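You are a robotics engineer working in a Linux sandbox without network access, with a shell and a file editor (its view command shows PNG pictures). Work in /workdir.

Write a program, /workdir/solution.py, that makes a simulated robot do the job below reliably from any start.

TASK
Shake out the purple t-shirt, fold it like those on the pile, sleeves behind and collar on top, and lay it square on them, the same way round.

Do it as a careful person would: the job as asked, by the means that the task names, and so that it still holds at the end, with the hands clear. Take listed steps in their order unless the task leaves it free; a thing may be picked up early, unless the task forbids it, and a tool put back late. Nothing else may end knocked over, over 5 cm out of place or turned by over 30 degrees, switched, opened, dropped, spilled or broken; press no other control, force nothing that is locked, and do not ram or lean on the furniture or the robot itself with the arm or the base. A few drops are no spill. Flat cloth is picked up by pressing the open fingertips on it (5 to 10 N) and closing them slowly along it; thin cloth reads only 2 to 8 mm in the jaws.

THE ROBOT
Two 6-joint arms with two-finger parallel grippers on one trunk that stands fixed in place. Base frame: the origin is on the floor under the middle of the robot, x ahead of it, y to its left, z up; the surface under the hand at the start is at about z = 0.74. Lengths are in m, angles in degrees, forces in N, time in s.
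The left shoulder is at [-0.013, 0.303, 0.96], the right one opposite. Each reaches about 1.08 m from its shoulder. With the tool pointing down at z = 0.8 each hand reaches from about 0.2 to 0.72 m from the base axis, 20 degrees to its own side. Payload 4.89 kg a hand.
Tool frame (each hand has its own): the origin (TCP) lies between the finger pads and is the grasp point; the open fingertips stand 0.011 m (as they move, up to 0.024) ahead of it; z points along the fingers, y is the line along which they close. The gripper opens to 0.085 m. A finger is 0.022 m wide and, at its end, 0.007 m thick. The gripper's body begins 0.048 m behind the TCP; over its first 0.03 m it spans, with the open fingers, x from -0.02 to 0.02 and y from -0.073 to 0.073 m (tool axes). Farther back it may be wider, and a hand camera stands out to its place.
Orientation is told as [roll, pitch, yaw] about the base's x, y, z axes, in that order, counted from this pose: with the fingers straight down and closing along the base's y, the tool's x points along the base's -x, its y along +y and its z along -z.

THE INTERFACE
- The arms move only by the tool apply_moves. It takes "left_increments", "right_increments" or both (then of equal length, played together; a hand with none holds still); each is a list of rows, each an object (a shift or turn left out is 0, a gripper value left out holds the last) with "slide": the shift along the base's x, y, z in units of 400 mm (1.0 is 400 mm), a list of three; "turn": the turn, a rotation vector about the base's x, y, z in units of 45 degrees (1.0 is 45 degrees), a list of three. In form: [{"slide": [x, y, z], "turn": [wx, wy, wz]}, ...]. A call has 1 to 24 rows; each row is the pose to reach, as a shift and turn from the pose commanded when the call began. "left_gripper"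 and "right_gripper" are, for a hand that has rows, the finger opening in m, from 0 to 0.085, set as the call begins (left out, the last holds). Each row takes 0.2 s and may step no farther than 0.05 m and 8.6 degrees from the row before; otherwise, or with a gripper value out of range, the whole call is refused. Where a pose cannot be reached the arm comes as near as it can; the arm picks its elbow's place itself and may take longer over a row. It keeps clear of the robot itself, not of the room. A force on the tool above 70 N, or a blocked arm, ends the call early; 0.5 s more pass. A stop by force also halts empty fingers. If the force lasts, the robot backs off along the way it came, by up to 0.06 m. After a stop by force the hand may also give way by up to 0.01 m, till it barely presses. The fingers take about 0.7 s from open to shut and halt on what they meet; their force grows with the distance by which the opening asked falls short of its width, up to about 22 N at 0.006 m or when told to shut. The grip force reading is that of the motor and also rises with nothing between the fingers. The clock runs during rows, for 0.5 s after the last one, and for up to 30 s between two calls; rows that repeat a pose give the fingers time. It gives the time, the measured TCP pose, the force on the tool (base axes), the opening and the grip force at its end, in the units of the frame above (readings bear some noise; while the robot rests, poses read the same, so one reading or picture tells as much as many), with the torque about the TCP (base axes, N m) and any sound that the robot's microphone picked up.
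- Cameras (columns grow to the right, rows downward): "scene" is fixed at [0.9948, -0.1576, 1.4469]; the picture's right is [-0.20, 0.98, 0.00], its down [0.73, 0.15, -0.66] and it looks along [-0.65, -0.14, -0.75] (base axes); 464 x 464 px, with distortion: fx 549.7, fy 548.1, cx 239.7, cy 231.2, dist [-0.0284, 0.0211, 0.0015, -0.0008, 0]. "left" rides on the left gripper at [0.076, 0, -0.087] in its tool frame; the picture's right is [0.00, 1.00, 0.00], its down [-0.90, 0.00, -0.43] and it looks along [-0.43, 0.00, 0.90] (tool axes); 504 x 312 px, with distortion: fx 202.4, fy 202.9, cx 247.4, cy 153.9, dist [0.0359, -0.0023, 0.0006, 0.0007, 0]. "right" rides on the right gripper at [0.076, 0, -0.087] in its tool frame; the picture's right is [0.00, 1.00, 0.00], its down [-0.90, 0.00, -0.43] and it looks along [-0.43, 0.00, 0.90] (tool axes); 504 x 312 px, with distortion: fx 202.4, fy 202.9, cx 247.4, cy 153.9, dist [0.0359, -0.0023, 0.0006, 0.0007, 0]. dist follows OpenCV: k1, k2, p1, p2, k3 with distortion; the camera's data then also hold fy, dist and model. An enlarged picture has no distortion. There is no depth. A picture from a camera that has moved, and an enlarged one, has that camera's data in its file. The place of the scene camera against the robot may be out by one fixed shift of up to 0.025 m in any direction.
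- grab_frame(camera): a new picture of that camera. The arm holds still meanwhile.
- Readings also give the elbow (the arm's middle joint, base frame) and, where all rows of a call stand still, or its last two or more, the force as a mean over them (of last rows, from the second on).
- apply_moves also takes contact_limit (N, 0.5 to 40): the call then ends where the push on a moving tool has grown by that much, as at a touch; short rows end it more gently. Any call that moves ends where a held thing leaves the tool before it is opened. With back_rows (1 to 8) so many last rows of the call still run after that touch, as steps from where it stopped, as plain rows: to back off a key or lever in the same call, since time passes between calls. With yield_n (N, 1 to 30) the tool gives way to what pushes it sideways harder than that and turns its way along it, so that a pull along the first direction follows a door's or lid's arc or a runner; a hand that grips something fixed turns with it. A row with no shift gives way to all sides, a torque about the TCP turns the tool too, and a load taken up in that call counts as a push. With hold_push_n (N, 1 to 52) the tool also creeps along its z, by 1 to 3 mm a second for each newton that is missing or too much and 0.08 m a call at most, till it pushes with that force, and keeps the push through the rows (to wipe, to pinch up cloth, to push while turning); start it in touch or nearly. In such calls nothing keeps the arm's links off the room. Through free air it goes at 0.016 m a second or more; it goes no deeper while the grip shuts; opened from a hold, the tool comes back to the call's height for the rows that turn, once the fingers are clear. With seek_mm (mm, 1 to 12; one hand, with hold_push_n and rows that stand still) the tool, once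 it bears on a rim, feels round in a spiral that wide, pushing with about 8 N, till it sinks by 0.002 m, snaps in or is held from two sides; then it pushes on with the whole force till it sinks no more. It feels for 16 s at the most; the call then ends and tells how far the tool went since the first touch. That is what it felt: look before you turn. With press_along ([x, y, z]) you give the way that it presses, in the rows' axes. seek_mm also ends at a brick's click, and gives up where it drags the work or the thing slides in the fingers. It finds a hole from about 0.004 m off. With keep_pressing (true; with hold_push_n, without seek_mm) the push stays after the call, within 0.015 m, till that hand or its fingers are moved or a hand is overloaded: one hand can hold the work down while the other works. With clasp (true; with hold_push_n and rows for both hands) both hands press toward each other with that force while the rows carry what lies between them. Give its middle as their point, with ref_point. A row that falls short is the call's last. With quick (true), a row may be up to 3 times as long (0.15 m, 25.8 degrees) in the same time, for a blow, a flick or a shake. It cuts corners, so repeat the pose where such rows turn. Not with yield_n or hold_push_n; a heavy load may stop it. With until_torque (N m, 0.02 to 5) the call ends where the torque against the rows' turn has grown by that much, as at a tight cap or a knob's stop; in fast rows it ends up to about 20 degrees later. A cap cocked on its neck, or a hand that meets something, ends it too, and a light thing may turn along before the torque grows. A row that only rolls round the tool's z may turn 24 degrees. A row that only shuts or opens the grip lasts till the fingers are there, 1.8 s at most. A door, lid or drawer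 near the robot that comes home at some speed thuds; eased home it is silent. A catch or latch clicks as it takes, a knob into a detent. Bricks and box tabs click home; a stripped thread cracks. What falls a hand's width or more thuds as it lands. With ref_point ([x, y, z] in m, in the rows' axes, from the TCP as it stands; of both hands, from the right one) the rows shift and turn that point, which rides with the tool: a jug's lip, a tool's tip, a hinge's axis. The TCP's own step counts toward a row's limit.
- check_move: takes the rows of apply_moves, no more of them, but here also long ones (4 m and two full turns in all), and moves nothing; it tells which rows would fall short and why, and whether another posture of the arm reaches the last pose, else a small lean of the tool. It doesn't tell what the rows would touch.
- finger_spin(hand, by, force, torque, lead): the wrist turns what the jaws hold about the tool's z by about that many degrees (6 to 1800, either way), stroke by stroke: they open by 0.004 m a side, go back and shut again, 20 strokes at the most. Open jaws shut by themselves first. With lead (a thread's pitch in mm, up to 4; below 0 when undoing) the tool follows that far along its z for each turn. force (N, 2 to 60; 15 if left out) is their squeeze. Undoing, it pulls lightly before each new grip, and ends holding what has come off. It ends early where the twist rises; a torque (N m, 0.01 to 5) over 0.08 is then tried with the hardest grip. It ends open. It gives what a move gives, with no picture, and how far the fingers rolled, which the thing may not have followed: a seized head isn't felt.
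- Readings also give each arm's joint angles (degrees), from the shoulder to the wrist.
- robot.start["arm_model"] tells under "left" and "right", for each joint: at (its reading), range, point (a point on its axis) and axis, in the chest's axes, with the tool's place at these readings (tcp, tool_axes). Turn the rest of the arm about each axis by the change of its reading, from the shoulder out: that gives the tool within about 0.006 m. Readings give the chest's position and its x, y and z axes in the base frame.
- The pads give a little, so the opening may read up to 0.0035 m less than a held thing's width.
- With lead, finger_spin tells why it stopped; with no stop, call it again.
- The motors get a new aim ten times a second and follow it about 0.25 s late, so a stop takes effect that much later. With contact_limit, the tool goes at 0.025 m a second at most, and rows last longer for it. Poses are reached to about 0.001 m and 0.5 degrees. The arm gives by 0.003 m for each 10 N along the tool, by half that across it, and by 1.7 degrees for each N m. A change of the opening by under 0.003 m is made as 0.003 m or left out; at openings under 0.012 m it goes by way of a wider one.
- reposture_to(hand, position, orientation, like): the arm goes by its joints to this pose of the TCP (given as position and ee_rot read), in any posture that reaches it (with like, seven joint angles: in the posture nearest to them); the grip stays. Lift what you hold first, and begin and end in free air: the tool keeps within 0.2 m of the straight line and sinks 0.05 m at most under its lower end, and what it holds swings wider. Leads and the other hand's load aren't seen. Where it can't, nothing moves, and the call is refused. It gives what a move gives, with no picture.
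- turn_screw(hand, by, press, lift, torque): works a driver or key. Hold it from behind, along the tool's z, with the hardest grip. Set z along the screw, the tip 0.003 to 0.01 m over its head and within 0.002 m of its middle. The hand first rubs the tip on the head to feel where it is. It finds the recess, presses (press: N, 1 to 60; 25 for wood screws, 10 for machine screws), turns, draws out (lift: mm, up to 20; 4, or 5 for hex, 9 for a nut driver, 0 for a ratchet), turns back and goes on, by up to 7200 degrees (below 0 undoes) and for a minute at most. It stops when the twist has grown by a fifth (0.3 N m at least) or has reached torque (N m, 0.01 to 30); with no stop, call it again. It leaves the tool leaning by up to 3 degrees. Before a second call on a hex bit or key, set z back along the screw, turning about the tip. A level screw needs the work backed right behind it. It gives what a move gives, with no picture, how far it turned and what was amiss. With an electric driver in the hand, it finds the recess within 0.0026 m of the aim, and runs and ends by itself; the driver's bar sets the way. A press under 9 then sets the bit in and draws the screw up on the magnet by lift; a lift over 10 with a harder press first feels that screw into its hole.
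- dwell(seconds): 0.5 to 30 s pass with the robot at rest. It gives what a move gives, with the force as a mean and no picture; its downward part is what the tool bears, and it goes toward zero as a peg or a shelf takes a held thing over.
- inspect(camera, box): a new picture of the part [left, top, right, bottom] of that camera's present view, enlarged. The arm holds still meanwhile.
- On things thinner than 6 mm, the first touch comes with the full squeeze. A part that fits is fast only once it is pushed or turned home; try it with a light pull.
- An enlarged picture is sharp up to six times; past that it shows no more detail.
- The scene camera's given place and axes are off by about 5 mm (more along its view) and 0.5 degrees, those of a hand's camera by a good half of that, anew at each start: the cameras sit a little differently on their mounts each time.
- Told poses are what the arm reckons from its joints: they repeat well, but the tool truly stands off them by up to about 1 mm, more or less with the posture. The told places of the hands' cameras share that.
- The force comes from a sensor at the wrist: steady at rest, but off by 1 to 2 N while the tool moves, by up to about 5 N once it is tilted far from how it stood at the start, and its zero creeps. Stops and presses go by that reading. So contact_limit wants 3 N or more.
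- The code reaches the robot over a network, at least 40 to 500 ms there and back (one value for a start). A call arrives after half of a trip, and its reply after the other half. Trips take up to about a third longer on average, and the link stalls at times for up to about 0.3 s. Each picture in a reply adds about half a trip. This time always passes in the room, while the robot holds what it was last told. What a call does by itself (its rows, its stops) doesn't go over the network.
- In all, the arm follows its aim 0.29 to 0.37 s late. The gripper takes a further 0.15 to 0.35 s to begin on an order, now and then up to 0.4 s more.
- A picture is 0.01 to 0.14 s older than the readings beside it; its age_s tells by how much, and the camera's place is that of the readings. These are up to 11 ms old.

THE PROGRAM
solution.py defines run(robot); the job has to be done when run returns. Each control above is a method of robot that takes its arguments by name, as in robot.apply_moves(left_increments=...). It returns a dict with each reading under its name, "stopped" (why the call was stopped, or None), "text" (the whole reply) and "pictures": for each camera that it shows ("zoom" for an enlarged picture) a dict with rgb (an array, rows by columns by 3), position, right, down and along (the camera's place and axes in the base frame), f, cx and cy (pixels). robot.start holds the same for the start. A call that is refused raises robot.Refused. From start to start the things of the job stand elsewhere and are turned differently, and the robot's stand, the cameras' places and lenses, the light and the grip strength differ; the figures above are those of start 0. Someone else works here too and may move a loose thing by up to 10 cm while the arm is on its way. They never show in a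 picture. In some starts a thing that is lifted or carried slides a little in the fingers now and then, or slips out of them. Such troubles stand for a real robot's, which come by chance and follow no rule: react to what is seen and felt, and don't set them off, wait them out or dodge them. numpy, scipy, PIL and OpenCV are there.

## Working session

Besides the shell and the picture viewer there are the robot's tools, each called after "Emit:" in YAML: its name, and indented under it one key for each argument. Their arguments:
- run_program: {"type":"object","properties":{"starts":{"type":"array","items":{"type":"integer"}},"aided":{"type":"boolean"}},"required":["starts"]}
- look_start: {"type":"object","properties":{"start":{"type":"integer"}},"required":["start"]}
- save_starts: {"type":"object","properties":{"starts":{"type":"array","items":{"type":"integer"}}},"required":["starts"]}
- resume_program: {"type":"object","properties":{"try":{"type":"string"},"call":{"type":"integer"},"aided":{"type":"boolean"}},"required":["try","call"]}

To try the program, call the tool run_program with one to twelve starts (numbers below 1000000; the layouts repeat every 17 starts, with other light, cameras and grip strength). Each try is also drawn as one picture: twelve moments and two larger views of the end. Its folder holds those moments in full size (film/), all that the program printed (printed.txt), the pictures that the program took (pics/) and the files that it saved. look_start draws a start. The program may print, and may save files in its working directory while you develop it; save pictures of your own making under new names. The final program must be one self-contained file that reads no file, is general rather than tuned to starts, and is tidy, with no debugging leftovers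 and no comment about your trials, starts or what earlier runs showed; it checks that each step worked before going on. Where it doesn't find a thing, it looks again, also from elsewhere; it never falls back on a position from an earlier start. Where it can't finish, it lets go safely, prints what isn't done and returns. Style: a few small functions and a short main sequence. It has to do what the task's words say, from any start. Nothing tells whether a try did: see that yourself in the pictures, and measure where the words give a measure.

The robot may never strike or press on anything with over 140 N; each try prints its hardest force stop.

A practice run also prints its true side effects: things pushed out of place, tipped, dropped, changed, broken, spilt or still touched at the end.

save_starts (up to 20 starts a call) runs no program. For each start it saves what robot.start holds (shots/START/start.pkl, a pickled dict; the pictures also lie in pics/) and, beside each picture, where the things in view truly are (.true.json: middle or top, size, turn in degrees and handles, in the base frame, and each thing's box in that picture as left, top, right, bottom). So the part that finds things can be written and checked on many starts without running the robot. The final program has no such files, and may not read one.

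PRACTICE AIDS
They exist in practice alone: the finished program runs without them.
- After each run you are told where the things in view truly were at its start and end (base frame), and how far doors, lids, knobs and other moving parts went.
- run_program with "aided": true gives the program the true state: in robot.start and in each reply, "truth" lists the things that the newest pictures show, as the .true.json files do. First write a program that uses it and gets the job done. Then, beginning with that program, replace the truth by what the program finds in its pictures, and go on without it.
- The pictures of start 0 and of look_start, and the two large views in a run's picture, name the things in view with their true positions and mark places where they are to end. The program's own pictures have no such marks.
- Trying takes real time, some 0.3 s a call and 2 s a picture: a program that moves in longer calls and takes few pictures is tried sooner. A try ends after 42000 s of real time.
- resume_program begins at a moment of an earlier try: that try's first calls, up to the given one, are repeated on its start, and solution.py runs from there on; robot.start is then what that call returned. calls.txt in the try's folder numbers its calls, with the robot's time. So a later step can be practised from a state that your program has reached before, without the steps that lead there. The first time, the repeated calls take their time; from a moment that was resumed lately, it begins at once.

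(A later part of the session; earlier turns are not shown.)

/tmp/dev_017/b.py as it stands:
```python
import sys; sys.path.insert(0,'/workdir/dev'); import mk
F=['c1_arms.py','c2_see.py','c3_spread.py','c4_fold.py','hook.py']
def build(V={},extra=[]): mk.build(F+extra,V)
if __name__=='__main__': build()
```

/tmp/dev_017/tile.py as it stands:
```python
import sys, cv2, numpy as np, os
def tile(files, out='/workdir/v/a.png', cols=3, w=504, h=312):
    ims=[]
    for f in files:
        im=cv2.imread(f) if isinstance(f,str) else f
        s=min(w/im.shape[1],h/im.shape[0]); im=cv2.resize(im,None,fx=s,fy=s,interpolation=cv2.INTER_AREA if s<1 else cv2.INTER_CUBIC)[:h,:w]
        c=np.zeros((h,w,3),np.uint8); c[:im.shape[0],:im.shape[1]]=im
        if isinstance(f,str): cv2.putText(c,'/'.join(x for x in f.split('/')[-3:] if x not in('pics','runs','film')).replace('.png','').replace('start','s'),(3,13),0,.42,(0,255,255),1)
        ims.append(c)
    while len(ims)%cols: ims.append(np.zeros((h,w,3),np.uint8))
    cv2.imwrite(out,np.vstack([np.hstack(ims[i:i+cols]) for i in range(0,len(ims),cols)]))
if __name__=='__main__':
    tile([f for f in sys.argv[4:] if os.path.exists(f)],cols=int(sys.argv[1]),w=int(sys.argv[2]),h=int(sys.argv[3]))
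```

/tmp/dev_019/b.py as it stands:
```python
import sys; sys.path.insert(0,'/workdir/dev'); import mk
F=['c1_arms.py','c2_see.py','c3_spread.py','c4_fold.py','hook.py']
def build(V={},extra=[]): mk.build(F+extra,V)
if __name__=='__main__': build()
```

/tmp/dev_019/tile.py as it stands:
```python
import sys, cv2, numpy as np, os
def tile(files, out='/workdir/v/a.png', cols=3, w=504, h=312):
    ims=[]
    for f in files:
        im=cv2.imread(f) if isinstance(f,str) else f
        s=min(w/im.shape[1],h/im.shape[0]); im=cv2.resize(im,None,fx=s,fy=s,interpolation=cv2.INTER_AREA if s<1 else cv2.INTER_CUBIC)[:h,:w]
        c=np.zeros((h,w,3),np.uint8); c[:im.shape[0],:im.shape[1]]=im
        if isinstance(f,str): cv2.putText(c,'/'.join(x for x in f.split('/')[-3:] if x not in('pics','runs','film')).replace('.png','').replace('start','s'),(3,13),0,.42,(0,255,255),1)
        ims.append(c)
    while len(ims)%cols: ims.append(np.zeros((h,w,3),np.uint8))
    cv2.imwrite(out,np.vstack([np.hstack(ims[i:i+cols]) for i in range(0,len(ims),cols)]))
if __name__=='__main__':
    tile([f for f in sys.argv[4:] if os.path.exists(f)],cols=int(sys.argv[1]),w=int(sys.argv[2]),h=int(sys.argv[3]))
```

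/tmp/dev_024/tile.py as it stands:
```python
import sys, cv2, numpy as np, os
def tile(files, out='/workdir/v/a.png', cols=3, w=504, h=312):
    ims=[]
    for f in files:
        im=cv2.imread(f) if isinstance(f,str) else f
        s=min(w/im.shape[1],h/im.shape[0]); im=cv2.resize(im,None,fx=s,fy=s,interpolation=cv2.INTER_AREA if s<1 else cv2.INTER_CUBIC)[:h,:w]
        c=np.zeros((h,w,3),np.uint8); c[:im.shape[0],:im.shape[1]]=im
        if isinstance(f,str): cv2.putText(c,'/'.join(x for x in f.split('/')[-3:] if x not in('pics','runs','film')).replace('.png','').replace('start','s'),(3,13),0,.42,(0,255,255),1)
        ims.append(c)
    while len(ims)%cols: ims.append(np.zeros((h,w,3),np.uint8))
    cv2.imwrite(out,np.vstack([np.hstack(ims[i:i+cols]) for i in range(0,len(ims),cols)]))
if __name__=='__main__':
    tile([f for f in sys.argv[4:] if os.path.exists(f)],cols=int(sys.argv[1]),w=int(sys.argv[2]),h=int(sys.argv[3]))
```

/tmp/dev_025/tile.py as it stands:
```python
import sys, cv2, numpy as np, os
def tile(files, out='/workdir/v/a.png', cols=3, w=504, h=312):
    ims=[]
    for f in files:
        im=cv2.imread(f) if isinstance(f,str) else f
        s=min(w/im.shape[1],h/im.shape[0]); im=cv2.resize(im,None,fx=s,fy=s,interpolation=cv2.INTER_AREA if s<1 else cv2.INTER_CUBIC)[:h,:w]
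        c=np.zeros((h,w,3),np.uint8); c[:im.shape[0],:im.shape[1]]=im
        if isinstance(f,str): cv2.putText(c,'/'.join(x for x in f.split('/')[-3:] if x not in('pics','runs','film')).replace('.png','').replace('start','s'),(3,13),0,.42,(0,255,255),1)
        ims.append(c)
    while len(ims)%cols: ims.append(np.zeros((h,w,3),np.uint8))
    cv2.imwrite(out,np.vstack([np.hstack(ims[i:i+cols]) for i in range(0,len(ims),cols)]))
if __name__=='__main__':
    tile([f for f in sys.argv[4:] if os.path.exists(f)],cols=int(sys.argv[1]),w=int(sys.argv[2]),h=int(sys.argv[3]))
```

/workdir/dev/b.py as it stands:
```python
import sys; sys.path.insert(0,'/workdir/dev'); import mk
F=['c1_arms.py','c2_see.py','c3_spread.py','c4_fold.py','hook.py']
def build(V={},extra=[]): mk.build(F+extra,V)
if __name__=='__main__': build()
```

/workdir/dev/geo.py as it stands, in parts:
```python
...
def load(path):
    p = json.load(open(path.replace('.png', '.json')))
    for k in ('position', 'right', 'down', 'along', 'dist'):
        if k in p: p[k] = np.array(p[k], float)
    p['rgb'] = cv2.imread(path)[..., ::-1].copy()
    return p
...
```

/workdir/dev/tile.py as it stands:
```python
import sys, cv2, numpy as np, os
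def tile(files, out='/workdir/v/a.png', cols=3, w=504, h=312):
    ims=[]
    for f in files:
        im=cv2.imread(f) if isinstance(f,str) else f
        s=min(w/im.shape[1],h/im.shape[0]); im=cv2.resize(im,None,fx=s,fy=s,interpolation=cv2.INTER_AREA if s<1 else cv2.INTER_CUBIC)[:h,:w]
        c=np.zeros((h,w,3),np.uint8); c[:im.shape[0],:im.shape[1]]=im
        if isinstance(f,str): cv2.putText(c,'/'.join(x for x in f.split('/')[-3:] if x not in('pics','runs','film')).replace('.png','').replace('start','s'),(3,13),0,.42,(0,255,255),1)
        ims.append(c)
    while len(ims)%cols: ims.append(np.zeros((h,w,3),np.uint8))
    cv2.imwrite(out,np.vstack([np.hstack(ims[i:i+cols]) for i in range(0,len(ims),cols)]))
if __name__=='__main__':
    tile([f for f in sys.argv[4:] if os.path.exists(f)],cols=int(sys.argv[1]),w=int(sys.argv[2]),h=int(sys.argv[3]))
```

```bash
cd /workdir; cat dev/c4_fold.py dev/hook.py dev/mk.py
```

```text
# ---------------------------------------------------------------- folding

FOLD_LINE, FOLDED_LENGTH = 0.091, 0.235


def plan_fold(table, spots, target, bite):
    """Turns the cloth at the spots over in an arc. target(held point) gives its end, top, last height and last lean.
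    A hand that closed askew turns to the mirrored angle on the way, as the cloth in it does."""
    def arc(pinch, share):
        start, (end, top, height, lean) = pinch.held, target(pinch.held)
        return [waypoint(start + k * (end - start), 0.004 + k * height + top * (1 - abs(2 * k - 1) ** 1.5),
                         k * lean * unit(end - start), -k * share * pinch.askew) for k in np.arange(1, 7) / 6]

    def routes(pinches):
        for share in (2, 1, 0) if any(pinch.askew for pinch in pinches.values()) else (2,):
            yield 150 * (2 - share), [arc(pinch, share) for pinch in pinches.values()]

    return plan_carry(spots, routes, table.relief, bite)


def follow(arms, table, cloth, frame, side):
    """Looks at the shirt again and finds its frame by the part of the outline that was left alone."""
    still = frame.local(cloth.outline[::4])
    still = still[side * still[:, 0] < 0.04]
    now = table.find_shirt(arms, frame.world([0, LENGTH / 2]), 0.008)
    shifts = [0, now.points.mean(0) - cloth.points.mean(0)]
    frames = [fit(now, Frame(frame.origin + shift, frame.angle), still) for shift in shifts]
    frame = min(frames, key=lambda found: abs(gaps(now, found, still)).mean())
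    if abs(gaps(now, frame, still)).mean() > 0.008:
        raise Spoiled("the shirt slid out of shape")
    return now, frame


def flap_spot(cloth, frame, side, zone):
    """Where to take hold of a side's hem corner or sleeve, and how far that part sticks out over the fold line."""
    points = frame.local(cloth.outline) * [side, 1]
    points = points[points[:, 1] < 0.14] if zone == "hem" else points[points[:, 1] >= 0.22]
    excess = points[:, 0].max() - FOLD_LINE
    if zone == "hem":
        points = points[points[:, 0] > FOLD_LINE + 0.5 * excess] if excess > 0 else points
        return points[np.argmax(points @ [1, -0.7])] + [-0.01, 0.012], excess
    return points[points[:, 0] > FOLD_LINE + excess - 0.012].mean(0) - [0.01, 0], excess


def plan_side_fold(table, frame, side, spots, layer, bite):
    """Turns the cloth at these spots, given as if on the left side, over that side's fold line."""
    def target(point):
        x, y = frame.local(point) * [side, 1]
        mirror, top = 2 * FOLD_LINE - x, 0.7 * (x - FOLD_LINE)
        if y < 0.15:
            return frame.world([side * min(mirror + 0.01, 0.06), 0.012]), max(top, 0.03), 0.014, 10
        slack, reach, least = (0.018, 0.06, 0.03) if len(spots) == 2 else (0.002, 0.03, 0.075)
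        return frame.world([side * min(mirror + slack, reach), y]), max(top, least), 0.024 + 0.01 * layer, 30

    return plan_fold(table, [(frame.world([side * x, y]), -side * frame.x) for x, y in spots], target, bite)


def fold_sides(arms, table, cloth, frame):
    """Folds both sides with their sleeves onto the back; gives what is seen then, and the frame."""
    for layer, side in enumerate(sorted((1, -1), key=lambda side: side * frame.x @ table.frame.y)):
        bite = 0.03
        for zones in (["hem", "sleeve"], ["sleeve"], ["hem"], ["sleeve"], ["hem"]):
            spots, excesses = zip(*[flap_spot(cloth, frame, side, zone) for zone in zones])
            plan = plan_side_fold(table, frame, side, spots, layer, bite) if min(excesses) > 0.02 else None
            if plan:
                bite = bite if arms.carry(plan, stroke=0.02) else 0.042
                cloth, frame = follow(arms, table, cloth, frame, side)
        if max(flap_spot(cloth, frame, side, zone)[1] for zone in ("hem", "sleeve")) > 0.035:
            raise Spoiled("a side would not stay folded in")
    return cloth, frame


def strip_frame(cloth, frame):
    """The frame of a shirt whose sides are folded in, from the middles of its two ends."""
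    x, y = frame.local(cloth.points).T
    ends = [frame.world([np.percentile(x[abs(y - y.min() - place) < 0.03], [2, 98]).mean(), y.min() + place]) for place in (0.06, 0.34)]
    frame = Frame(ends[0], angle(ends[1] - ends[0]))
    return Frame(frame.world([0, np.percentile(frame.local(cloth.points)[:, 1], 1) - 0.004]), frame.angle)


def plan_half_fold(table, frame, spots, length):
    def target(point):
        x, y = frame.local(point)
        return frame.world([x, 2 * (length - FOLDED_LENGTH) - 0.014 - y]), 0.135, 0.03, 30

    return plan_fold(table, [(frame.world(spot), frame.y) for spot in spots], target, 0.036)


def fold_in_half(arms, table, cloth, frame):
    """Brings the hem over toward the shoulders; gives what is seen then, and the frame."""
    for depth in (0.012, 0.018, 0.024, 0.032):
        frame = strip_frame(cloth, frame)
        x, y = frame.local(cloth.points).T
        edges = np.percentile(x[y < 0.035], [99, 1])
        plans = (plan_half_fold(table, frame, [[place, y[abs(x - place) < 0.008].min() + depth] for place in places], y.max())
                 for places in (edges - [0.016, -0.016], edges - [0.008, -0.008]))
        held = arms.carry(next(filter(None, plans), None), thickness=0.004, force=8, stroke=0.025)
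        cloth = table.find_shirt(arms, frame.world([0, LENGTH * (0.72 if held else 0.5)]), 0.014)
        length = np.ptp(frame.local(cloth.outline)[:, 1])
        if length < 0.28:
            return cloth, frame
        if length < np.ptp(y) - 0.04:
            break
    raise Spoiled("the shirt could not be folded in half")


# ---------------------------------------------------------------- laying it on the pile

STACK_BITE, STACK_STROKE = 0.05, 0.04
DRAW_ON = (0.25, 0.165, 10), (0.19, 0.13, 20), (0.11, 0.10, 30), (0.05, 0.08, 20), (0, 0.067, 0)


def plan_stacking(table, package, size):
    """Lifts the folded shirt by the middle of its fold, turns it over and draws it onto the pile over its far edge."""
    def routes(pinches):
        pile, (pinch,) = table.pile, pinches.values()
        y = package.local(pinch.held)[1]
        top, least = size[1] / 2 - y + PILE_HEIGHT + 0.03, wrap(pile.angle + 180 - package.angle - 2 * pinch.askew)
        lifted, over = package.world([0, y + 0.1]), pile.world([0, y + DRAW_ON[0][0] + 0.01])
        for turn in (least, least - 360 * np.sign(least)):
            way = [waypoint(package.world([0, y + ahead]), height) for ahead, height in ((0.03, 0.07), (0.07, 0.18), (0.1, top))]
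            way += [waypoint(lifted + k * (over - lifted), top, turn=k * turn) for k in (1 / 3, 2 / 3, 1)]
            way += [waypoint(pile.world([0, y + ahead]), height, -lean * pile.y, turn) for ahead, height, lean in DRAW_ON]
            yield abs(turn) / 4, [way]

    return plan_carry([(package.world([0, STACK_BITE / 2 - 0.006 - size[1] / 2]), package.y)], routes, table.relief, STACK_BITE)


def faults(table, cloth):
    """How the shirt on the pile falls short of neat; each measure reaches 1 at its limit."""
    package, size = rectangle(cloth, table.pile.angle)
    edges = np.percentile(table.pile.local(cloth.points), [0.7, 99.3], axis=0) * [[-1], [1]]
    emblem = cloth.emblem[at(cloth.gap, cloth.emblem) < -0.008]
    x, y = package.local(emblem.mean(0)) if len(emblem) else (1, 1)
    pink = ~grown(~(cloth.view.pink & cloth.view.seen), 0.004) & (norm(GRID - table.pile_at) < 0.26)
    return {"of another size": abs(size - table.pile_size - 0.006).max() / 0.023,
            "off the pile's edges": max(abs(edges - table.pile_size / 2 - 0.003).max(), cloth.gap[pink].max(initial=0)) / 0.022,
            "askew": abs(wrap(package.angle - table.pile.angle)) / 8,
            "ragged": max((1 - cloth.area / size.prod()) / 0.07, (abs(package.local(cloth.outline)) - size / 2).max() / 0.02),
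            "not showing its front": max(abs(x) / 0.022, abs(y + 0.04) / 0.04, 0.0027 / (len(emblem) * CELL ** 2 + 1e-6))}


def stack(arms, table, cloth, frame):
    """Turns the folded shirt over onto the pile, and checks how it lies there."""
    table.find_pile(arms)
    for _ in range(3):
        package, size = rectangle(cloth, frame.angle)
        if shows_print(cloth) or abs(size - table.pile_size - [0.004, 0]).max() > 0.032:
            raise Spoiled("the folded shirt is not of the pile's shape")
        if arms.carry(plan_stacking(table, package, size), thickness=0.014, force=12, stroke=STACK_STROKE, slow_from=7):
            cloth = table.find_shirt(arms, table.pile_at, PILE_HEIGHT + 0.01, height=0.36)
            wrong = [fault for fault, measure in faults(table, cloth).items() if measure > 1]
            if wrong:
                raise Spoiled("the shirt on the pile is " + " and ".join(wrong))
            return
        cloth = table.find_shirt(arms, package.origin, 0.014)
    raise Spoiled("the folded shirt could not be laid on the pile")


def fold_and_stack(arms, table):
    """Does the whole job, starting over from the shaking out where a step has spoilt the shirt."""
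    table.folding_places, table.used = {side: folding_places(table, side) for side in (1, -1)}, []
    while True:
        try:
            cloth, frame = shake_out(arms, table)
            cloth, frame = fold_sides(arms, table, cloth, frame)
            cloth, frame = fold_in_half(arms, table, cloth, frame)
            return stack(arms, table, cloth, frame)
        except Spoiled as reason:
            if arms.reading["clock"] > LAST_START:
                raise
            print("Starting over:", reason)


def run(robot):
    arms = Arms(robot)
    try:
        fold_and_stack(arms, Table(arms))
    except (Unfinished, robot.Refused) as reason:
        print("Not done:", reason)
    arms.travel({}, opening=0.085)


# ================= development hook
import sys, time, traceback
V = dict(cap=620)
_log = open("log.txt", "w"); _poses = open("poses.txt", "w"); _S = SimpleNamespace(k=0, arms=None, pic=None, truth=None, tag="", cpu=time.process_time())
def _r(x): return np.round(np.asarray(x, float), 3).tolist()
def say(*a):
    print(f"{_S.arms.reading['clock']:6.1f}" if _S.arms else "", *a, file=_log, flush=True)
class _Robot:
    def __init__(s, r): s.r, s.start, s.n, s.Refused = r, r.start, 0, r.Refused
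    def apply_moves(s, **a):
        out = s.r.apply_moves(**a); s.n += 1
        if out["stopped"]: say("   STOP", s.n, str(out["stopped"])[:150])
        for l in out.get("text", "").split("\n"):
            if "as far as" in l or "short" in l: say("   SHORT", s.n, l[:220])
        print(s.n, out["clock"], len(a.get("left_increments") or a["right_increments"]), *[k for k in ("quick", "hold_push_n") if k in a], *[(h[0], _r(out[h + "_position"]), out[h + "_ee_rot"], out[h + "_gripper_width"], out.get(h + "_joint angles")) for h in SIDE], file=_poses, flush=True)
        f = max(np.linalg.norm(out[h + "_ft_force"]) for h in SIDE)
        if f > 20: say("   FORCE", s.n, round(f))
        return out
    def grab_frame(s, **a):
        if _S.arms.reading["clock"] > V["cap"] and a["camera"] != "scene" and not _S.arms.holding(["left"]) and not _S.arms.holding(["right"]): V["cap"] = 1e9; raise Unfinished("cap")
        out = s.r.grab_frame(**a); s.n += 1; _S.pic = out["pictures"][a["camera"]]; _S.truth = out.get("truth"); return out
def _ortho(p, c, z, half=.33, res=.0015, frame=None):
    g = np.stack(np.meshgrid(np.arange(half, -half, -res), np.arange(half, -half, -res)), -1)
    ray = np.dstack([Frame(c, frame or 0).world(g), np.full(g.shape[:2], TABLE + z)]) - p["position"]
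    d = np.maximum(ray @ p["along"], 1e-3); x, y = ray @ p["right"] / d, ray @ p["down"] / d
    k1, k2, p1, p2, k3 = p.get("dist", np.zeros(5)); r2 = np.minimum(x * x + y * y, 4); q = 1 + r2 * (k1 + r2 * k2)
    return cv2.remap(np.ascontiguousarray(p["rgb"]), np.float32(p["f"] * x * q + p["cx"]), np.float32(p.get("fy", p["f"]) * y * q + p["cy"]), cv2.INTER_CUBIC)[..., ::-1]
def peek(arms):
    say("  peek call", arms.robot.n)
    for c in ("scene", "left", "right"):
        cv2.imwrite(f"p{_S.k:02d}_{arms.robot.n}_{c}.png", np.asarray(arms.robot.grab_frame(camera=c)["pictures"][c]["rgb"])[..., ::-1])
    return True
def _wrap(name, after=None, owner=None):
    f = getattr(owner, name) if owner else globals()[name]
    def g(*a, **k):
        if name in _TAGS: _S.tag = _TAGS[name]; say(name, "call", _S.arms.robot.n)
        out = f(*a, **k)
        if after: after(out, *a, **k)
        return out
    setattr(owner, name, g) if owner else globals().__setitem__(name, g)
_TAGS = dict(draw_out="draw", lay_by_tips="tips", lay_by_hem="hem", fold_sides="side", fold_in_half="half", plan_stacking="placed")
def _found(c, arms, colour, centre, level, height=None):
    if colour == "purple":
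        _S.k += 1; cv2.imwrite(f"v{_S.k:02d}_{_S.tag}.png", _ortho(_S.pic, c.points.mean(0), level))
    t = [t for t in _S.truth or [] if "shirt" in t["name"] and (colour in t["name"] or "pink" in t["name"] and _S.tag in ("placed", "tug"))]
    say("  see", colour, _S.k, "call", arms.robot.n, _r(c.points.mean(0)), "area", round(c.area, 4), "emblem", round(len(c.emblem) * .04), "whole", c.whole, *[{k: v for k, v in x.items() if k not in ("name", "box")} for x in t[:2]])
    if colour == "purple" and _S.tag in ("placed", "tug", "half"):
        cv2.imwrite(f"w{_S.k:02d}_{_S.tag}.png", _ortho(_S.pic, _S.table.pile.origin if _S.tag != "half" else c.points.mean(0), level, .18, .0008, _S.table.pile.angle))
def _plan(p, spots, *a, **k):
    if any(f.name == "sequel" for f in traceback.extract_stack()): return
    cpu = time.process_time(); _S.cpu, d = cpu, cpu - _S.cpu
    say("  plan", _r([s[0] for s in spots]), p and (round(p.cost), [(_r(n.origin), round(n.angle)) for n in p.note]), "cpu", round(d, 1))
    for h, path in (p.paths.items() if p else []):
        say("     ", h, "closing", round(p.pinches[h].closing), "askew", p.pinches[h].askew, "from", _r(path[0]), "to", _r(path[-1]), "leans", np.round(norm(path[:, 3:5])).astype(int).tolist())
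def _pinched(ok, arms, plan, *a):
    say("  pinch", ok, *[(h, arms.reading[h + "_gripper_width"], _r((arms.pose(h) - plan.paths[h][0])[:3]), _r(arms.reading[h + "_ft_force"])) for h in plan.paths])
_release = Arms.release
def _rel(self, plan, *a, **k):
    say("  release", *[(h, self.reading[h + "_gripper_width"], _r((self.pose(h) - p[-1])[:3])) for h, p in plan.paths.items()]); _release(self, plan, *a, **k)
Arms.release = _rel
for _n in _TAGS: _wrap(_n)
_wrap("find", _found); _wrap("plan_carry", _plan); _wrap("pinch", _pinched, Arms)
_wrap("travel", lambda ok, arms, goals, *a, **k: ok or say("   TRAVEL FAILED", {h: (_r(g), _r(arms.pose(h))) for h, g in goals.items()}), Arms)
_wrap("find_hem", lambda o, c: say("  hem", o[0] and (_r(o[0].origin), round(o[0].angle)), round(o[1], 4)))
_wrap("plan_travel", lambda o, *a: (o.tight > .04 or len(o.route) > 4) and say("   route", len(o.route), "tight", round(o.tight, 3), "cost", round(o.cost)))
_wrap("strip_frame", lambda o, c, f: say("  strip", _r(o.origin), round(o.angle, 1), [_r(np.percentile(p[abs(p[:, 1] - y) < .01, 0], [0, 100])) for p in [o.local(c.points)] for y in (.02, .1, .2, .3, .37) if (abs(p[:, 1] - y) < .01).any()]))
_wrap("flat_frame", lambda o, c, h, k: say("  flat", o and (_r(o.origin), round(o.angle)), _r(np.ptp(h.local(c.outline), axis=0))))
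_wrap("rectangle", lambda o, c, *a: say("  rect", _r(o[0].origin), round(o[0].angle, 1), _r(o[1]), "extent", _r([o[0].local(c.outline).min(0), o[0].local(c.outline).max(0)])))
_wrap("flap_spot", lambda o, c, f, s, z: o[1] > .02 and say("  flap", s, z, _r(o[0]), round(o[1], 3)))
_wrap("follow", lambda o, *a: say("  frame", _r(o[1].origin), round(o[1].angle, 1)))
_wrap("set_pile", lambda o, t, a, f: (setattr(_S, "table", t), say("  pile", _r(f.origin), round(f.angle, 1))), Table)
_wrap("faults", lambda o, t, c: say("  faults", {k[:9]: round(float(v), 2) for k, v in o.items()}, "edges", _r(np.percentile(t.pile.local(c.points), [0.7, 99.3], axis=0)), "pile", _r(t.pile_size)))
_print = print
def print(*a, **k):
    if "file" not in k: say("PRINT", *a)
    _print(*a, **k)
_init = Arms.__init__
def _ini(self, robot): _init(self, robot); _S.arms = self
Arms.__init__ = _ini
_run = run
def run(robot):
    sc = VARIANTS and robot.start["pictures"].get("scene")
    V.update(VARIANTS.get(str(round(float(sc["f"]) + float(sc["position"][0]), 3)), {}) if sc else {}); say(V); globals().update({k: v for k, v in V.items() if k.isupper()})
    try: globals().get("experiment", _run)(_Robot(robot))
    except Exception:
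        say(traceback.format_exc()); print("CRASH", traceback.format_exc()[-300:])
    say("end")
import pickle
def key(k):
    sc=pickle.load(open(f'/workdir/shots/{k}/start.pkl','rb'))['pictures']['scene']; return str(round(float(sc['f'])+float(sc['position'][0]),3))
def build(files,V):
    D={key(k):dict(v,start=k) for k,v in V.items()}; assert len(D)==len(V)
    open('/workdir/solution.py','w').write(''.join(open('/workdir/dev/'+f).read() for f in files)+'VARIANTS = '+repr(D)+'\n'); print(list(V))
```

```bash
cd /workdir; cat dev/mock2.py dev/mocks.sh dev/tb.py; cat dev/mock0.py; ls runs/027_start3 runs/027_start3/pics; cat runs/027_start3/calls.txt | head -30; nproc
```

```text
"""kinematic mock: real survey pictures, then a scripted drawn shirt; checks planners and bugs"""
import sys, os, glob, pickle, json, time, numpy as np, cv2, importlib.util
sys.path.insert(0,'/workdir/dev'); import geo, mock1; from lay import L
from scipy.spatial.transform import Rotation as Rot
FLAT=mock1.FLAT; R0=mock1.R0
k=int(sys.argv[1]); os.makedirs(f'/tmp/mock/{k}{"u"*(len(sys.argv)>2)}',exist_ok=True); os.chdir(f'/tmp/mock/{k}{"u"*(len(sys.argv)>2)}')
sp=importlib.util.spec_from_file_location('m','/workdir/solution.py'); m=importlib.util.module_from_spec(sp); sp.loader.exec_module(m)
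from surv import survey; d,P=survey(k)
pk=L[k]['folded pink t-shirt']; PILE=m.Frame(pk['centre'][:2],pk['yaw']+90); RECT=np.array([(.09,-.11),(.09,.11),(-.09,.11),(-.09,-.11)])
W=dict(poly=None,frame=None,bear=None,q=list(P))
class Robot(mock1.Robot):
    def apply_moves(s,**a): return dict(super().apply_moves(**a),stopped=None,text='')
    def grab_frame(s,camera):
        if camera=='scene': return dict(pictures={camera:s.start['pictures'][camera]})
        if W['q']: return dict(pictures={camera:W['q'].pop(0)})
        p=dict(s.start['pictures'][camera]); R=Rot.from_euler('xyz',s.st[camera+'_ee_rot'],degrees=True).as_matrix()@R0
        p.update(position=s.st[camera+'_position']+R@[.076,0,-.087],right=R@[0,1,0],down=R@[-.903,0,-.43],along=R@[-.43,0,.903])
        im=np.full((312,504,3),170,np.uint8)
        def draw(f,q,z,c):
            q=np.vstack([np.linspace(a,b,8) for a,b in zip(q,np.roll(q,-1,0))])
            cv2.fillPoly(im,[np.nan_to_num(geo.project(p,np.c_[f.world(q),np.full(len(q),.74+z)])).round().astype(np.int32)],c)
        B=RECT*.3+[0,-.06]; draw(PILE,RECT,.03,(200,110,150)); draw(PILE,B,.03,(200,130,60))
        if W['poly'] is None:
            if m._S.tag=='' and W.get('pile'): return dict(pictures={camera:P[0]})
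            W['pile']=1
        else:
            z=.06 if m._S.tag in('placed','tug') else .008; draw(W['frame'],W['poly'],z,(135,100,180))
            if W['bear'] is not None: draw(W['frame'],B+W['bear'],z,(200,130,60))
        p['rgb']=im; return dict(pictures={camera:p})
def after(name,fn):
    f=getattr(m,name)
    def g(*a,**k):
        t=time.time(); o=f(*a,**k); fn(o,*a); (not o or time.time()-t>5) and print(f'{name}:{bool(o)}:{time.time()-t:.0f}s',end=' '); return o
    setattr(m,name,g)
def drawn(o,*a):
    if o: W.update(frame=o,poly=np.array([(0,-.03),(.04,.02),(.09,.2),(.06,.36),(0,.47),(-.07,.35),(-.05,.2),(-.03,.02)]),bear=None)
def tips(o,*a):
    if o: W.update(frame=m.Frame(o.world([0,.33]),o.angle+180),poly=np.minimum(FLAT,[1,.36]),bear=np.array([0,.25]) if len(sys.argv)>2 and len(a)<5 else None)
def hem(o,*a):
    if o: W.update(frame=m.Frame(o.world([0,-.015]),o.angle),poly=FLAT*[1,1]-np.outer(FLAT[:,0]*(abs(FLAT[:,0])>.22),[.1,0]),bear=None); print('lay',round(m.wrap(o.angle-a[1].frame.angle)),a[1].frame.local(o.origin).round(2),end=' ')
after('draw_out',drawn); after('lay_by_tips',tips); after('lay_by_hem',hem)
_c=m.Arms.carry
def carry(s,plan,*a,**k):
    o=_c(s,plan,*a,**k); t=m._S.tag
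    if t in('side','half','tug','placed'): print(t,plan and (''.join(h[0] for h in plan.paths),round(plan.cost))+tuple(f'{p.askew}>{plan.paths[h][-1,5]-plan.paths[h][0,5]:.0f}' for h,p in plan.pinches.items() if p.askew)+((round(list(plan.paths.values())[0][-1,5]-list(plan.paths.values())[0][0,5]),[int(m.norm(p[-1,3:5])) for p in plan.paths.values()]) if t in('tug','placed') else ()),end=' ')
    if o and t=='side':
        q=np.vstack([np.linspace(a,b,6) for a,b in zip(W['poly'],np.roll(W['poly'],-1,0))]) if len(W['poly'])<20 else W['poly']
        for p in plan.pinches.values():
            x,y=W['frame'].local(p.spot); side=np.sign(x); z=(q[:,1]<.17) if y<.16 else q[:,1]>=.17; q[z&(side*q[:,0]>.092),0]=side*.092
        W['poly']=q
    if o and t=='half': W.update(frame=m.Frame(W['frame'].world([0,.32]),W['frame'].angle),poly=RECT*[1,1.1],bear=None)
    if o and t=='tug': W.update(frame=PILE)
    if o and t=='placed': W.update(frame=PILE,poly=RECT,bear=np.zeros(2))
    return o
m.Arms.carry=carry
r=Robot(int(d.split('start')[1]) if os.path.exists('/workdir/shots/'+d.split('start')[1]) else k,None); r.start['pictures']={c:geo.load(f'{d}/pics/000_{c}.png') for c in ('scene','left','right')}
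m.LAST_START=0; print(k,end=' '); m.run(r); print('clock',r.st['clock'])
export OMP_NUM_THREADS=1; cd /workdir
(for k in "$@"; do python3 dev/mock2.py $k; done > /tmp/m1.txt 2>&1 ) & ( for k in "$@"; do python3 dev/mock2.py $k up; done > /tmp/m2.txt 2>&1); wait; cat /tmp/m1.txt /tmp/m2.txt | tr -d "'" | sort -n -s -k1,1
"""load the current build and a surveyed table of layout k (cached)"""
import sys, os, glob, pickle, time, numpy as np, importlib.util
sys.path.insert(0,'/workdir/dev'); import geo; from lay import L; from surv import survey
os.makedirs('/tmp/mock/tb',exist_ok=True); os.chdir('/tmp/mock/tb')
src=open('/workdir/solution.py').read(); src=src[:src.index('_log = open')]
import types; m=types.ModuleType('m'); exec(src,m.__dict__)
def table(k):
    d,P=survey(k)
    t=m.Table.__new__(m.Table); v=m.overhead(P[0],.01); c=m.garment(v,v.purple&v.seen); t.shirt_at=c.points.mean(0); t.frame=m.table_edge(v,t.shirt_at); t.read(P[1:])
    pk=L[k]['folded pink t-shirt']; f=m.Frame(pk['centre'][:2],pk['yaw']+90); t.set_pile(types.SimpleNamespace(),f)
    return t
import sys, pickle, json, numpy as np, importlib.util
from scipy.spatial.transform import Rotation as Rot
R0=np.diag([-1.,1,-1])
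class Robot:
    class Refused(Exception): pass
    def __init__(s,k,truths):
        s.start=pickle.load(open(f'/workdir/shots/{k}/start.pkl','rb')); s.start['truth']=json.load(open(f'/workdir/shots/{k}/pics/000_left.true.json'))['things']
        s.st={k:v for k,v in s.start.items() if k not in('pictures','truth')}; s.truths=truths; s.n=0
    def apply_moves(s,**a):
        n=0
        for h in('left','right'):
            rows=a.get(h+'_increments')
            if rows is None: continue
            assert 1<=len(rows)<=24; n=len(rows); pp=np.zeros(3); pr=Rot.identity()
            for r in rows:
                p=np.array(r.get('slide',[0,0,0]))*.4; q=Rot.from_rotvec(np.array(r.get('turn',[0,0,0]))*45,degrees=True); k=3 if a.get('quick') else 1
                assert np.linalg.norm(p-pp)<=.05*k and np.degrees((q*pr.inv()).magnitude())<=8.6*k,(p,pp)
                pp,pr=p,q
            s.st[h+'_position']=(s.st[h+'_position']+pp).tolist()
            s.st[h+'_ee_rot']=(pr*Rot.from_euler('xyz',s.st[h+'_ee_rot'],degrees=True)).as_euler('xyz',degrees=True).tolist()
            if h+'_gripper' in a: s.st[h+'_gripper_width']=max(a[h+'_gripper'],.002)
        s.st['clock']=round(s.st['clock']+n*.2+.9,1)
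        return dict(s.st)
    def grab_frame(s,camera,**k):
        s.n+=1; return dict(pictures={camera:s.start['pictures'][camera],'zoom':None},truth=[dict(name='purple',top_z=0,lies_open=0,**s.truths[min(s.n,len(s.truths))-1])])
    inspect=grab_frame
if __name__=='__main__':
    sp=importlib.util.spec_from_file_location('m','/workdir/solution.py'); m=importlib.util.module_from_spec(sp); sp.loader.exec_module(m)
    T=[dict(own_corners=[[0.77,0.26,0.746],[0.76,-0.05,0.742],[0.473,-0.148,0.751],[0.476,0.303,0.75]],neck=[0,0,0]),dict(own_corners=[[0.897,0.304,0.742],[0.895,-0.005,0.748],[0.561,-0.079,0.753],[0.578,0.368,0.755]],neck=[0.481,0.151,0.742])]
    m.run(Robot(int(sys.argv[1]),T))
runs/027_start3:
calls.txt
film
film.png
log.txt
pics
poses.txt
printed.txt
solution.py
v01_.png

runs/027_start3/pics:
000_left.json
000_left.png
000_right.json
000_right.png
000_scene.json
000_scene.png
002_left.json
002_left.png
005_left.json
005_left.png
007_left.json
007_left.png
010_right.json
010_right.png
013_right.json
013_right.png
1 2.7 s apply_moves
2 3.0 s grab_frame
3 5.7 s apply_moves
4 6.0 s grab_frame
5 8.3 s apply_moves
6 8.6 s grab_frame
7 11.6 s apply_moves
8 11.9 s grab_frame
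9 17.0 s apply_moves
10 17.4 s grab_frame
2
```

```bash
cd /workdir; for k in $(seq 0 16); do d=$(ls -d runs/02[78]_start$k); mkdir -p keep/surv/start$k; cp -r $d/pics $d/log.txt $d/calls.txt keep/surv/start$k/; echo $k $(ls $d/pics/*.png | xargs -n1 basename | tr '\n' ' '); done; cat runs/027_start3/log.txt | cut -c1-200; cat dev/geo.py | head -30; cat dev/x5.py
```

```text
0 000_left.png 000_right.png 000_scene.png 002_right.png 005_right.png 007_right.png 009_right.png 012_right.png
1 000_left.png 000_right.png 000_scene.png 002_left.png 004_left.png 007_left.png 009_right.png 013_right.png
2 000_left.png 000_right.png 000_scene.png 002_right.png 005_right.png 007_right.png 009_right.png 012_right.png
3 000_left.png 000_right.png 000_scene.png 002_left.png 005_left.png 007_left.png 010_right.png 013_right.png
4 000_left.png 000_right.png 000_scene.png 002_right.png 005_right.png 007_right.png 009_right.png 012_right.png
5 000_left.png 000_right.png 000_scene.png 002_left.png 005_left.png 007_left.png 010_right.png 013_right.png
6 000_left.png 000_right.png 000_scene.png 002_right.png 005_right.png 007_right.png 009_right.png 012_right.png
7 000_left.png 000_right.png 000_scene.png 002_left.png 004_left.png 007_left.png 009_left.png 012_right.png
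8 000_left.png 000_right.png 000_scene.png 002_right.png 005_right.png 007_right.png 009_right.png 012_right.png
9 000_left.png 000_right.png 000_scene.png 002_right.png 004_right.png 007_right.png 009_right.png 012_right.png
10 000_left.png 000_right.png 000_scene.png 002_left.png 004_left.png 007_left.png 009_right.png 012_right.png
11 000_left.png 000_right.png 000_scene.png 002_right.png 005_right.png 007_right.png 009_right.png 012_right.png
12 000_left.png 000_right.png 000_scene.png 002_right.png 004_right.png 007_right.png 009_right.png 012_right.png
13 000_left.png 000_right.png 000_scene.png 002_right.png 005_right.png 007_right.png 009_right.png 012_right.png
14 000_left.png 000_right.png 000_scene.png 002_right.png 004_right.png 007_right.png 009_right.png 012_right.png
15 000_left.png 000_right.png 000_scene.png 002_left.png 004_left.png 007_left.png 010_right.png 013_right.png
16 000_left.png 000_right.png 000_scene.png 002_right.png 004_right.png 007_right.png 009_right.png 012_right.png
 {'cap': 620}
   2.7   see purple 1 call 2 [0.721, 0.209] area 0.0245 emblem 0 whole True {'centre': [0.716, 0.218, 0.775], 'corners': [[0.822, 0.2, 0.742], [0.717, 0.311, 0.747], [0.612, 0.227, 0.747], [0.722, 0.0
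  17.0   see pink 1 call 10 [0.709, -0.167] area 0.0374 emblem 50 whole True {'centre': [0.706, -0.168, 0.771], 'size': [0.189, 0.229, 0.021], 'yaw': -120.0, 'tilt': 0, 'foot_top_z': [0.761, 0.782]}
  17.0   rect [0.708, -0.166] -29.8 [0.18, 0.21] extent [[-0.093, -0.108], [0.092, 0.112]]
  17.0   pile [0.708, -0.166] -29.8
  17.0 end
import numpy as np, cv2, json, pickle
def load(path):
    p = json.load(open(path.replace('.png', '.json')))
    for k in ('position', 'right', 'down', 'along', 'dist'):
        if k in p: p[k] = np.array(p[k], float)
    p['rgb'] = cv2.imread(path)[..., ::-1].copy()
    return p
def project(p, P):
    d = P - p['position']
    z = d @ p['along']; z = np.where(z > 1e-3, z, np.nan)
    x = d @ p['right'] / z; y = d @ p['down'] / z
    k1, k2, p1, p2, k3 = p.get('dist', np.zeros(5))
    r2 = x * x + y * y
    g = np.where(r2 < 4, 1 + k1 * r2 + k2 * r2 ** 2 + k3 * r2 ** 3, np.nan)
    xd = x * g + 2 * p1 * x * y + p2 * (r2 + 2 * x * x); yd = y * g + p1 * (r2 + 2 * y * y) + 2 * p2 * x * y
    return np.stack([p['f'] * xd + p['cx'], p.get('fy', p['f']) * yd + p['cy']], -1)
def ortho(p, x0, x1, y0, y1, res=.002, z=.74):
    X, Y = np.meshgrid(np.arange(x1, x0, -res), np.arange(y1, y0, -res), indexing='ij')
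    uv = np.nan_to_num(project(p, np.stack([X, Y, np.full_like(X, z)], -1)), nan=-9).astype(np.float32)
    return cv2.remap(p['rgb'], uv[..., 0], uv[..., 1], cv2.INTER_LINEAR)
def stretch(side, tcp, zt):
    """wrist distance from the shoulder (limit 0.817)"""
    B = np.array([.06, .42 * side, .96]); W = tcp - .242 * zt - B
    r = np.hypot(W[..., 0], W[..., 1]); phi = np.arctan2(W[..., 1], W[..., 0]) + side * np.arcsin(np.clip(.134 / r, -1, 1))
    n = side * np.stack([np.sin(phi), -np.cos(phi), 0 * phi], -1)
    a = np.cross(n, zt) * side; a /= np.linalg.norm(a, axis=-1, keepdims=True)
    return np.linalg.norm(W - .134 * n - .1 * a, axis=-1)
def experiment(robot):
    Table(Arms(robot))
```

```bash
cd /workdir; cat > dev/surv.py <<'E'
import glob,geo
def survey(k):
    """the folder of layout k, and its first look and three survey pictures"""
    d=f'/workdir/keep/surv/start{k}'
    return d,[geo.load(f) for f in sorted(f for f in glob.glob(d+'/pics/*.png') if '000_' not in f)[:4]]
E
python3 dev/b.py; time bash dev/mocks.sh $(seq 0 16)
```

```text
[]
0 lay 90 [-0.27  0.25] side (rl, 186) side (r, 5) side (r, 3) half (lr, 111, -20>40) placed (r, 29, 74, [10]) clock 193.1
clock 131.2
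0 lay -100 [0.14 0.29] side (lr, 141, -20>40) side (r, 5) side (r, 2) half (rl, 175, 20>-40) placed (r, 33, -96, [7]) clock 195.0
clock 124.9
1 lay 0 [-0.07  0.05] side (rl, 9) side (rl, 7) half (lr, 43) placed (r, 61, 149, [10]) clock 182.6
1 lay -180 [-0.04  0.47] side (l, 4) side (l, 2) side (rl, 48) half (rl, 60) placed (r, 18, -31, [7]) clock 194.6
2 lay 100 [-0.22  0.29] side (rl, 98) side (r, 5) side (r, 3) half (lr, 108, -20>40) placed (r, 29, 83, [7]) clock 199.9
2 lay -110 [0.14 0.33] side (lr, 167) side (r, 5) side (r, 2) half (rl, 204, 40>-80) placed (r, 27, -68, [10]) clock 196.4
3 lay 0 [-0.1   0.02] side (rl, 11) side (rl, 28, 65>-130) half (lr, 53) placed (r, 68, 148, [10]) clock 185.8
3 lay 170 [-0.11  0.46] side (rl, 81) side (l, 6) side (l, 29) half (rl, 78, -20>40, 20>-40) placed (r, 15, -22, [10]) clock 194.7
4 lay 100 [-0.18  0.24] side (rl, 91) side (r, 5) side (r, 3) half (lr, 123) placed (r, 32, 95, [7]) clock 201.9
4 lay -90 [0.2  0.24] side (lr, 61) side (r, 5) side (r, 2) half (rl, 184, -20>40, 20>-40) placed (r, 29, -78, [7]) clock 185.3
5 lay 0 [-0.06  0.05] side (rl, 7) side (rl, 7) half (lr, 24) placed (r, 55, -159, [10]) clock 175.7
5 lay -180 [-0.04  0.46] side (rl, 20) side (rl, 588, 65>0) half (rl, 22) placed (r, 15, 22, [10]) clock 183.3
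6 lay 100 [-0.22  0.33] side (rl, 81) side (r, 5) side (r, 3) half (lr, 88, -20>40) placed (r, 35, 93, [0]) clock 195.0
6 lay -120 [0.12 0.37] side (rl, 137) side (r, 5) side (r, 2) half (rl, 56, 20>-40) placed (r, 23, -44, [0]) clock 196.0
7 lay -50 [0.11 0.14] side (lr, 30) side (l, 5) side (l, 10) half (lr, 192) placed (r, 46, -112, [10]) clock 194.5
7 lay 170 [-0.09  0.47] side (rl, 54) side (l, 4) side (l, 1) half (rl, 44) placed (r, 18, 30, [10]) clock 196.0
8 lay 100 [-0.23  0.26] side (rl, 74) side (r, 5) side (r, 7) half (lr, 137, -40>80) placed (r, 36, 104, [7]) clock 198.7
8 lay -90 [0.19 0.22] side (lr, 20) side (r, 5) Not done: a side would not stay folded in
9 lay 90 [-0.22  0.27] side (rl, 136) side (r, 5) side (r, 3) half (lr, 73) placed (r, 36, 103, [7]) clock 191.7
9 lay -90 [0.21 0.3 ] side (lr, 63) side (r, 5) side (r, 7) half (rl, 128, 40>-80) placed (r, 29, -78, [7]) clock 186.0
10 lay -60 [0.14 0.13] side (lr, 20) side (l, 7) side (l, 19) half (lr, 163) placed (r, 44, -103, [7]) clock 194.8
10 lay 160 [-0.11  0.47] side (rl, 69) side (l, 5) side (l, 36) half (rl, 68, -40>80) placed (r, 31, 37, [10]) clock 188.6
11 lay 90 [-0.27  0.27] side (rl, 136) side (r, 5) side (r, 3) half (lr, 68, -40>80) placed (r, 29, 76, [7]) clock 193.9
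11 lay -100 [0.14 0.29] side (lr, 65) side (r, 5) side (r, 4) half (rl, 204, 40>-80) placed (r, 32, -94, [7]) clock 195.0
12 lay 100 [-0.23  0.3 ] side (rl, 105) side (r, 5) side (r, 3) half (lr, 111, -20>40) placed (r, 35, 102, [7]) clock 195.7
12 lay -120 [0.13 0.32] side (rl, 157, 20>-40) side (r, 5) side (r, 2) half (rl, 56, 40>-80) placed (r, 20, -37, [10]) clock 194.4
13 lay 80 [-0.24  0.22] side (rl, 136) side (r, 5) Not done: a side would not stay folded in
13 lay -90 [0.19 0.27] side (lr, 67) side (r, 5) side (r, 14) half (rl, 186, 65>-130) placed (r, 27, -70, [10]) clock 196.6
14 lay 90 [-0.22  0.28] side (rl, 138) side (r, 5) side (r, 3) half (lr, 71, -20>40) placed (r, 32, 93, [7]) clock 193.4
14 lay -110 [0.16 0.33] side (lr, 164) side (r, 5) side (r, 2) half (rl, 72, 40>-80) placed (r, 28, -71, [7]) clock 193.5
15 lay 0 [-0.05  0.05] side (rl, 7) side (rl, 7) half (lr, 24) placed (r, 56, 155, [10]) clock 176.3
15 lay 170 [-0.08  0.48] side (rl, 16) side (rl, 526, 65>0, -20>0) half (rl, 18) placed (r, 14, -16, [7]) clock 176.6
16 lay 100 [-0.21  0.3 ] side (rl, 67) side (r, 7) side (r, 3) half (lr, 52) placed (r, 37, 110, [10]) clock 194.4
16 lay -120 [0.15 0.36] side (lr, 146) side (r, 5) side (r, 2) half (rl, 175, 20>-40) placed (r, 18, -30, [10]) clock 192.0
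real	6m2.727s
user	11m30.099s
sys	0m12.165s
```

```bash
cd /workdir; sed "s/{'centre.*//" /tmp/mock/8u/log.txt | tail -25 | cut -c1-220; echo; sed "s/{'centre.*//" /tmp/mock/13/log.txt | tail -22 | cut -c1-220; cat dev/t_map.py
```

```text
  90.4   flap -1 sleeve [0.208, 0.325] 0.132
  90.4   plan [[0.712, -0.094], [0.452, -0.269]] (20, []) cpu 0.4
  90.4       left closing -46 askew 0 from [0.712, -0.094, 0.0, 0.0, 0.0, 44.27] to [0.783, -0.16, 0.018, -10.606, 0.135, 44.27] leans [0, 0, 0, 0, 0, 7, 11]
  90.4       right closing -46 askew 0 from [0.452, -0.269, 0.0, 0.0, 0.0, 44.27] to [0.592, -0.413, 0.028, 15.706, -16.111, 44.27] leans [0, 7, 7, 15, 22, 22, 22]
  98.0   pinch True ('left', 0.002, [0.01, -0.011, 0.006], [0.0, 0.0, 7.0]) ('right', 0.002, [0.01, -0.011, 0.006], [0.0, 0.0, 7.0])
 101.5   release ('left', 0.002, [0.0, -0.0, -0.0]) ('right', 0.002, [0.0, 0.0, 0.0])
 107.2   see purple 6 call 56 [0.698, -0.373] area 0.1161 emblem 0 whole True
 107.2   frame [0.828, -0.191] 224.6
 107.2   flap 1 hem [0.155, 0.018] 0.074
 107.2   flap 1 sleeve [0.204, 0.325] 0.13
 107.2   plan [[0.924, -0.313], [0.74, -0.565]] None cpu 0.3
 107.2   flap 1 sleeve [0.204, 0.325] 0.13
 107.2   plan [[0.74, -0.565]] (5, []) cpu 0.1
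 107.2       right closing 135 askew 0 from [0.74, -0.565, 0.0, 0.0, 0.0, 44.603] to [0.593, -0.415, 0.038, -15.799, 16.02, 44.603] leans [0, 7, 7, 15, 22, 22, 22]
 114.4   pinch True ('right', 0.002, [-0.011, 0.011, 0.006], [0.0, 0.0, 7.0])
 117.9   release ('right', 0.002, [0.0, 0.0, 0.0])
 122.8   see purple 7 call 65 [0.695, -0.346] area 0.0967 emblem 0 whole True
 122.8   frame [0.828, -0.19] 224.6
 122.8   flap 1 hem [0.157, 0.019] 0.076
 122.8   plan [[0.924, -0.315]] None cpu 0.3
 122.8   flap 1 hem [0.157, 0.019] 0.076
 122.8   plan [[0.924, -0.315]] None cpu 0.1
 122.8   flap 1 hem [0.157, 0.019] 0.076
 122.8 PRINT Not done: a side would not stay folded in
 124.9 end

  96.3       left closing -56 askew 0 from [0.654, -0.149, 0.0, 0.0, 0.0, 33.85] to [0.764, -0.312, 0.028, -16.71, 24.915, 33.85] leans [0, 0, 0, 8, 15, 22, 30]
 103.9   pinch True ('right', 0.002, [0.008, -0.012, 0.006], [0.0, 0.0, 7.0]) ('left', 0.002, [0.008, -0.012, 0.006], [0.0, 0.0, 7.0])
 107.4   release ('right', 0.002, [0.0, 0.0, 0.0]) ('left', 0.002, [0.0, -0.0, -0.0])
 113.3   see purple 6 call 57 [0.703, -0.412] area 0.1162 emblem 0 whole True
 113.3   frame [0.497, -0.503] 33.9
 113.3   flap -1 hem [0.148, 0.013] 0.073
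 113.3   flap -1 sleeve [0.207, 0.324] 0.131
 113.3   plan [[0.59, -0.619], [0.881, -0.494]] None cpu 0.2
 113.3   flap -1 sleeve [0.207, 0.324] 0.131
 113.3   plan [[0.881, -0.494]] (5, []) cpu 0.1
 113.3       right closing 124 askew 0 from [0.881, -0.494, 0.0, 0.0, 0.0, 33.926] to [0.761, -0.316, 0.038, -12.558, 18.67, 33.926] leans [0, 8, 8, 15, 22, 22, 22]
 120.5   pinch True ('right', 0.002, [-0.008, 0.012, 0.006], [0.0, 0.0, 7.0])
 124.0   release ('right', 0.002, [0.0, 0.0, 0.0])
 129.1   see purple 7 call 66 [0.677, -0.403] area 0.0966 emblem 0 whole True
 129.1   frame [0.496, -0.502] 33.9
 129.1   flap -1 hem [0.149, 0.013] 0.074
 129.1   plan [[0.59, -0.619]] None cpu 0.3
 129.1   flap -1 hem [0.149, 0.013] 0.074
 129.1   plan [[0.59, -0.619]] None cpu 0.1
 129.1   flap -1 hem [0.149, 0.013] 0.074
 129.1 PRINT Not done: a side would not stay folded in
 131.2 end
"""maps of the layouts with the chosen folding places"""
from tb import *
import cv2, mock1
from tile import tile
ims=[]
for k in map(int,sys.argv[1:]):
    t=table(k); t0=time.time()
    im=np.full(t.relief.shape+(3,),255,np.uint8); im[t.relief<0]=170; im[t.crowding==0]=(210,255,210); im[t.relief>0]=(150,150,255); im[t.relief>.05]=(255,150,100); im[t.relief>.5]=60
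    px=lambda p:np.rint((p-m.GRID[0,0])/m.CELL)[...,::-1].astype(np.int32)
    txt=[]
    for side,col in ((1,(0,0,200)),(-1,(200,0,0))):
        P=sorted(m.folding_places(t,side),key=lambda o:o[0])
        for i,(c,f) in enumerate(P[:2]):
            cv2.polylines(im,[px(f.world(mock1.FLAT+[0,-.015]))],True,col,2-i)
        txt.append([(round(c),round(m.wrap(f.angle-t.frame.angle)),t.frame.local(f.origin).round(2).tolist()) for c,f in P[:4]])
    for h in m.SIDE:
        for r in (.3,.85): cv2.circle(im,tuple(px(m.BASE[h][:2]).tolist()),int(r/m.CELL),(0,0,0),1)
    im=np.ascontiguousarray(im[600:0:-1,900:0:-1]); cv2.putText(im,str(k),(5,40),0,1.4,(0,0,0),3); ims.append(im)
    print(k,'table',round(t.frame.angle),'time',round(time.time()-t0,1)); [print('   ',x) for x in txt]
tile(ims,cols=4,w=495,h=330)
```

```bash
cd /workdir/dev; OMP_NUM_THREADS=1 python3 t_map.py 8 13 3 14 0 2 9 11 2>&1 | cut -c1-200
```

```text
8 table -46 time 5.7
    [(281, 70, [-0.26, 0.19]), (304, 80, [-0.24, 0.23]), (351, 90, [-0.24, 0.3]), (513, 60, [-0.19, 0.1])]
    [(614, -90, [0.19, 0.22]), (651, -100, [0.18, 0.32]), (673, -110, [0.16, 0.31]), (725, -120, [0.15, 0.32])]
13 table -46 time 5.7
    [(267, 80, [-0.24, 0.22]), (320, 90, [-0.23, 0.27]), (390, 100, [-0.21, 0.29]), (425, 70, [-0.23, 0.18])]
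    [(531, -90, [0.19, 0.27]), (636, -80, [0.19, 0.21]), (692, -110, [0.15, 0.31]), (740, -120, [0.14, 0.32])]
3 table -1 time 7.4
    [(174, -10, [-0.03, 0.05]), (205, 0, [-0.1, 0.02]), (266, -20, [0.05, 0.05]), (293, -30, [0.11, 0.06])]
    [(228, 170, [-0.11, 0.46]), (237, -180, [-0.04, 0.45]), (247, 160, [-0.15, 0.48]), (248, 150, [-0.19, 0.48])]
14 table -45 time 6.2
    [(201, 80, [-0.21, 0.27]), (203, 90, [-0.22, 0.28]), (308, 100, [-0.21, 0.29]), (331, 60, [-0.16, 0.1])]
    [(313, -100, [0.17, 0.34]), (338, -90, [0.19, 0.25]), (349, -80, [0.19, 0.2]), (368, -110, [0.16, 0.33])]
0 table -46 time 7.3
    [(214, 80, [-0.26, 0.22]), (254, 90, [-0.27, 0.25]), (337, 100, [-0.22, 0.25]), (433, 60, [-0.19, 0.06])]
    [(326, -100, [0.14, 0.29]), (450, -90, [0.17, 0.26]), (660, -80, [0.2, 0.19]), (725, -110, [0.16, 0.29])]
2 table -46 time 6.1
    [(221, 80, [-0.22, 0.27]), (283, 90, [-0.25, 0.29]), (335, 100, [-0.22, 0.29]), (354, 60, [-0.17, 0.1])]
    [(372, -80, [0.18, 0.22]), (392, -90, [0.18, 0.26]), (423, -110, [0.14, 0.33]), (687, -120, [0.14, 0.33])]
9 table -45 time 13.0
    [(257, 90, [-0.22, 0.27]), (343, 60, [-0.14, 0.1]), (426, 110, [-0.17, 0.3]), (481, 100, [-0.22, 0.3])]
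    [(368, -90, [0.21, 0.3]), (542, -110, [0.18, 0.33]), (572, -80, [0.21, 0.2]), (586, -100, [0.21, 0.3])]
11 table -45 time 13.8
    [(185, 80, [-0.26, 0.24]), (195, 70, [-0.22, 0.18]), (250, 90, [-0.27, 0.27]), (307, 100, [-0.24, 0.29])]
    [(308, -80, [0.16, 0.22]), (321, -100, [0.14, 0.29]), (354, -110, [0.13, 0.33]), (366, -90, [0.17, 0.26])]
```

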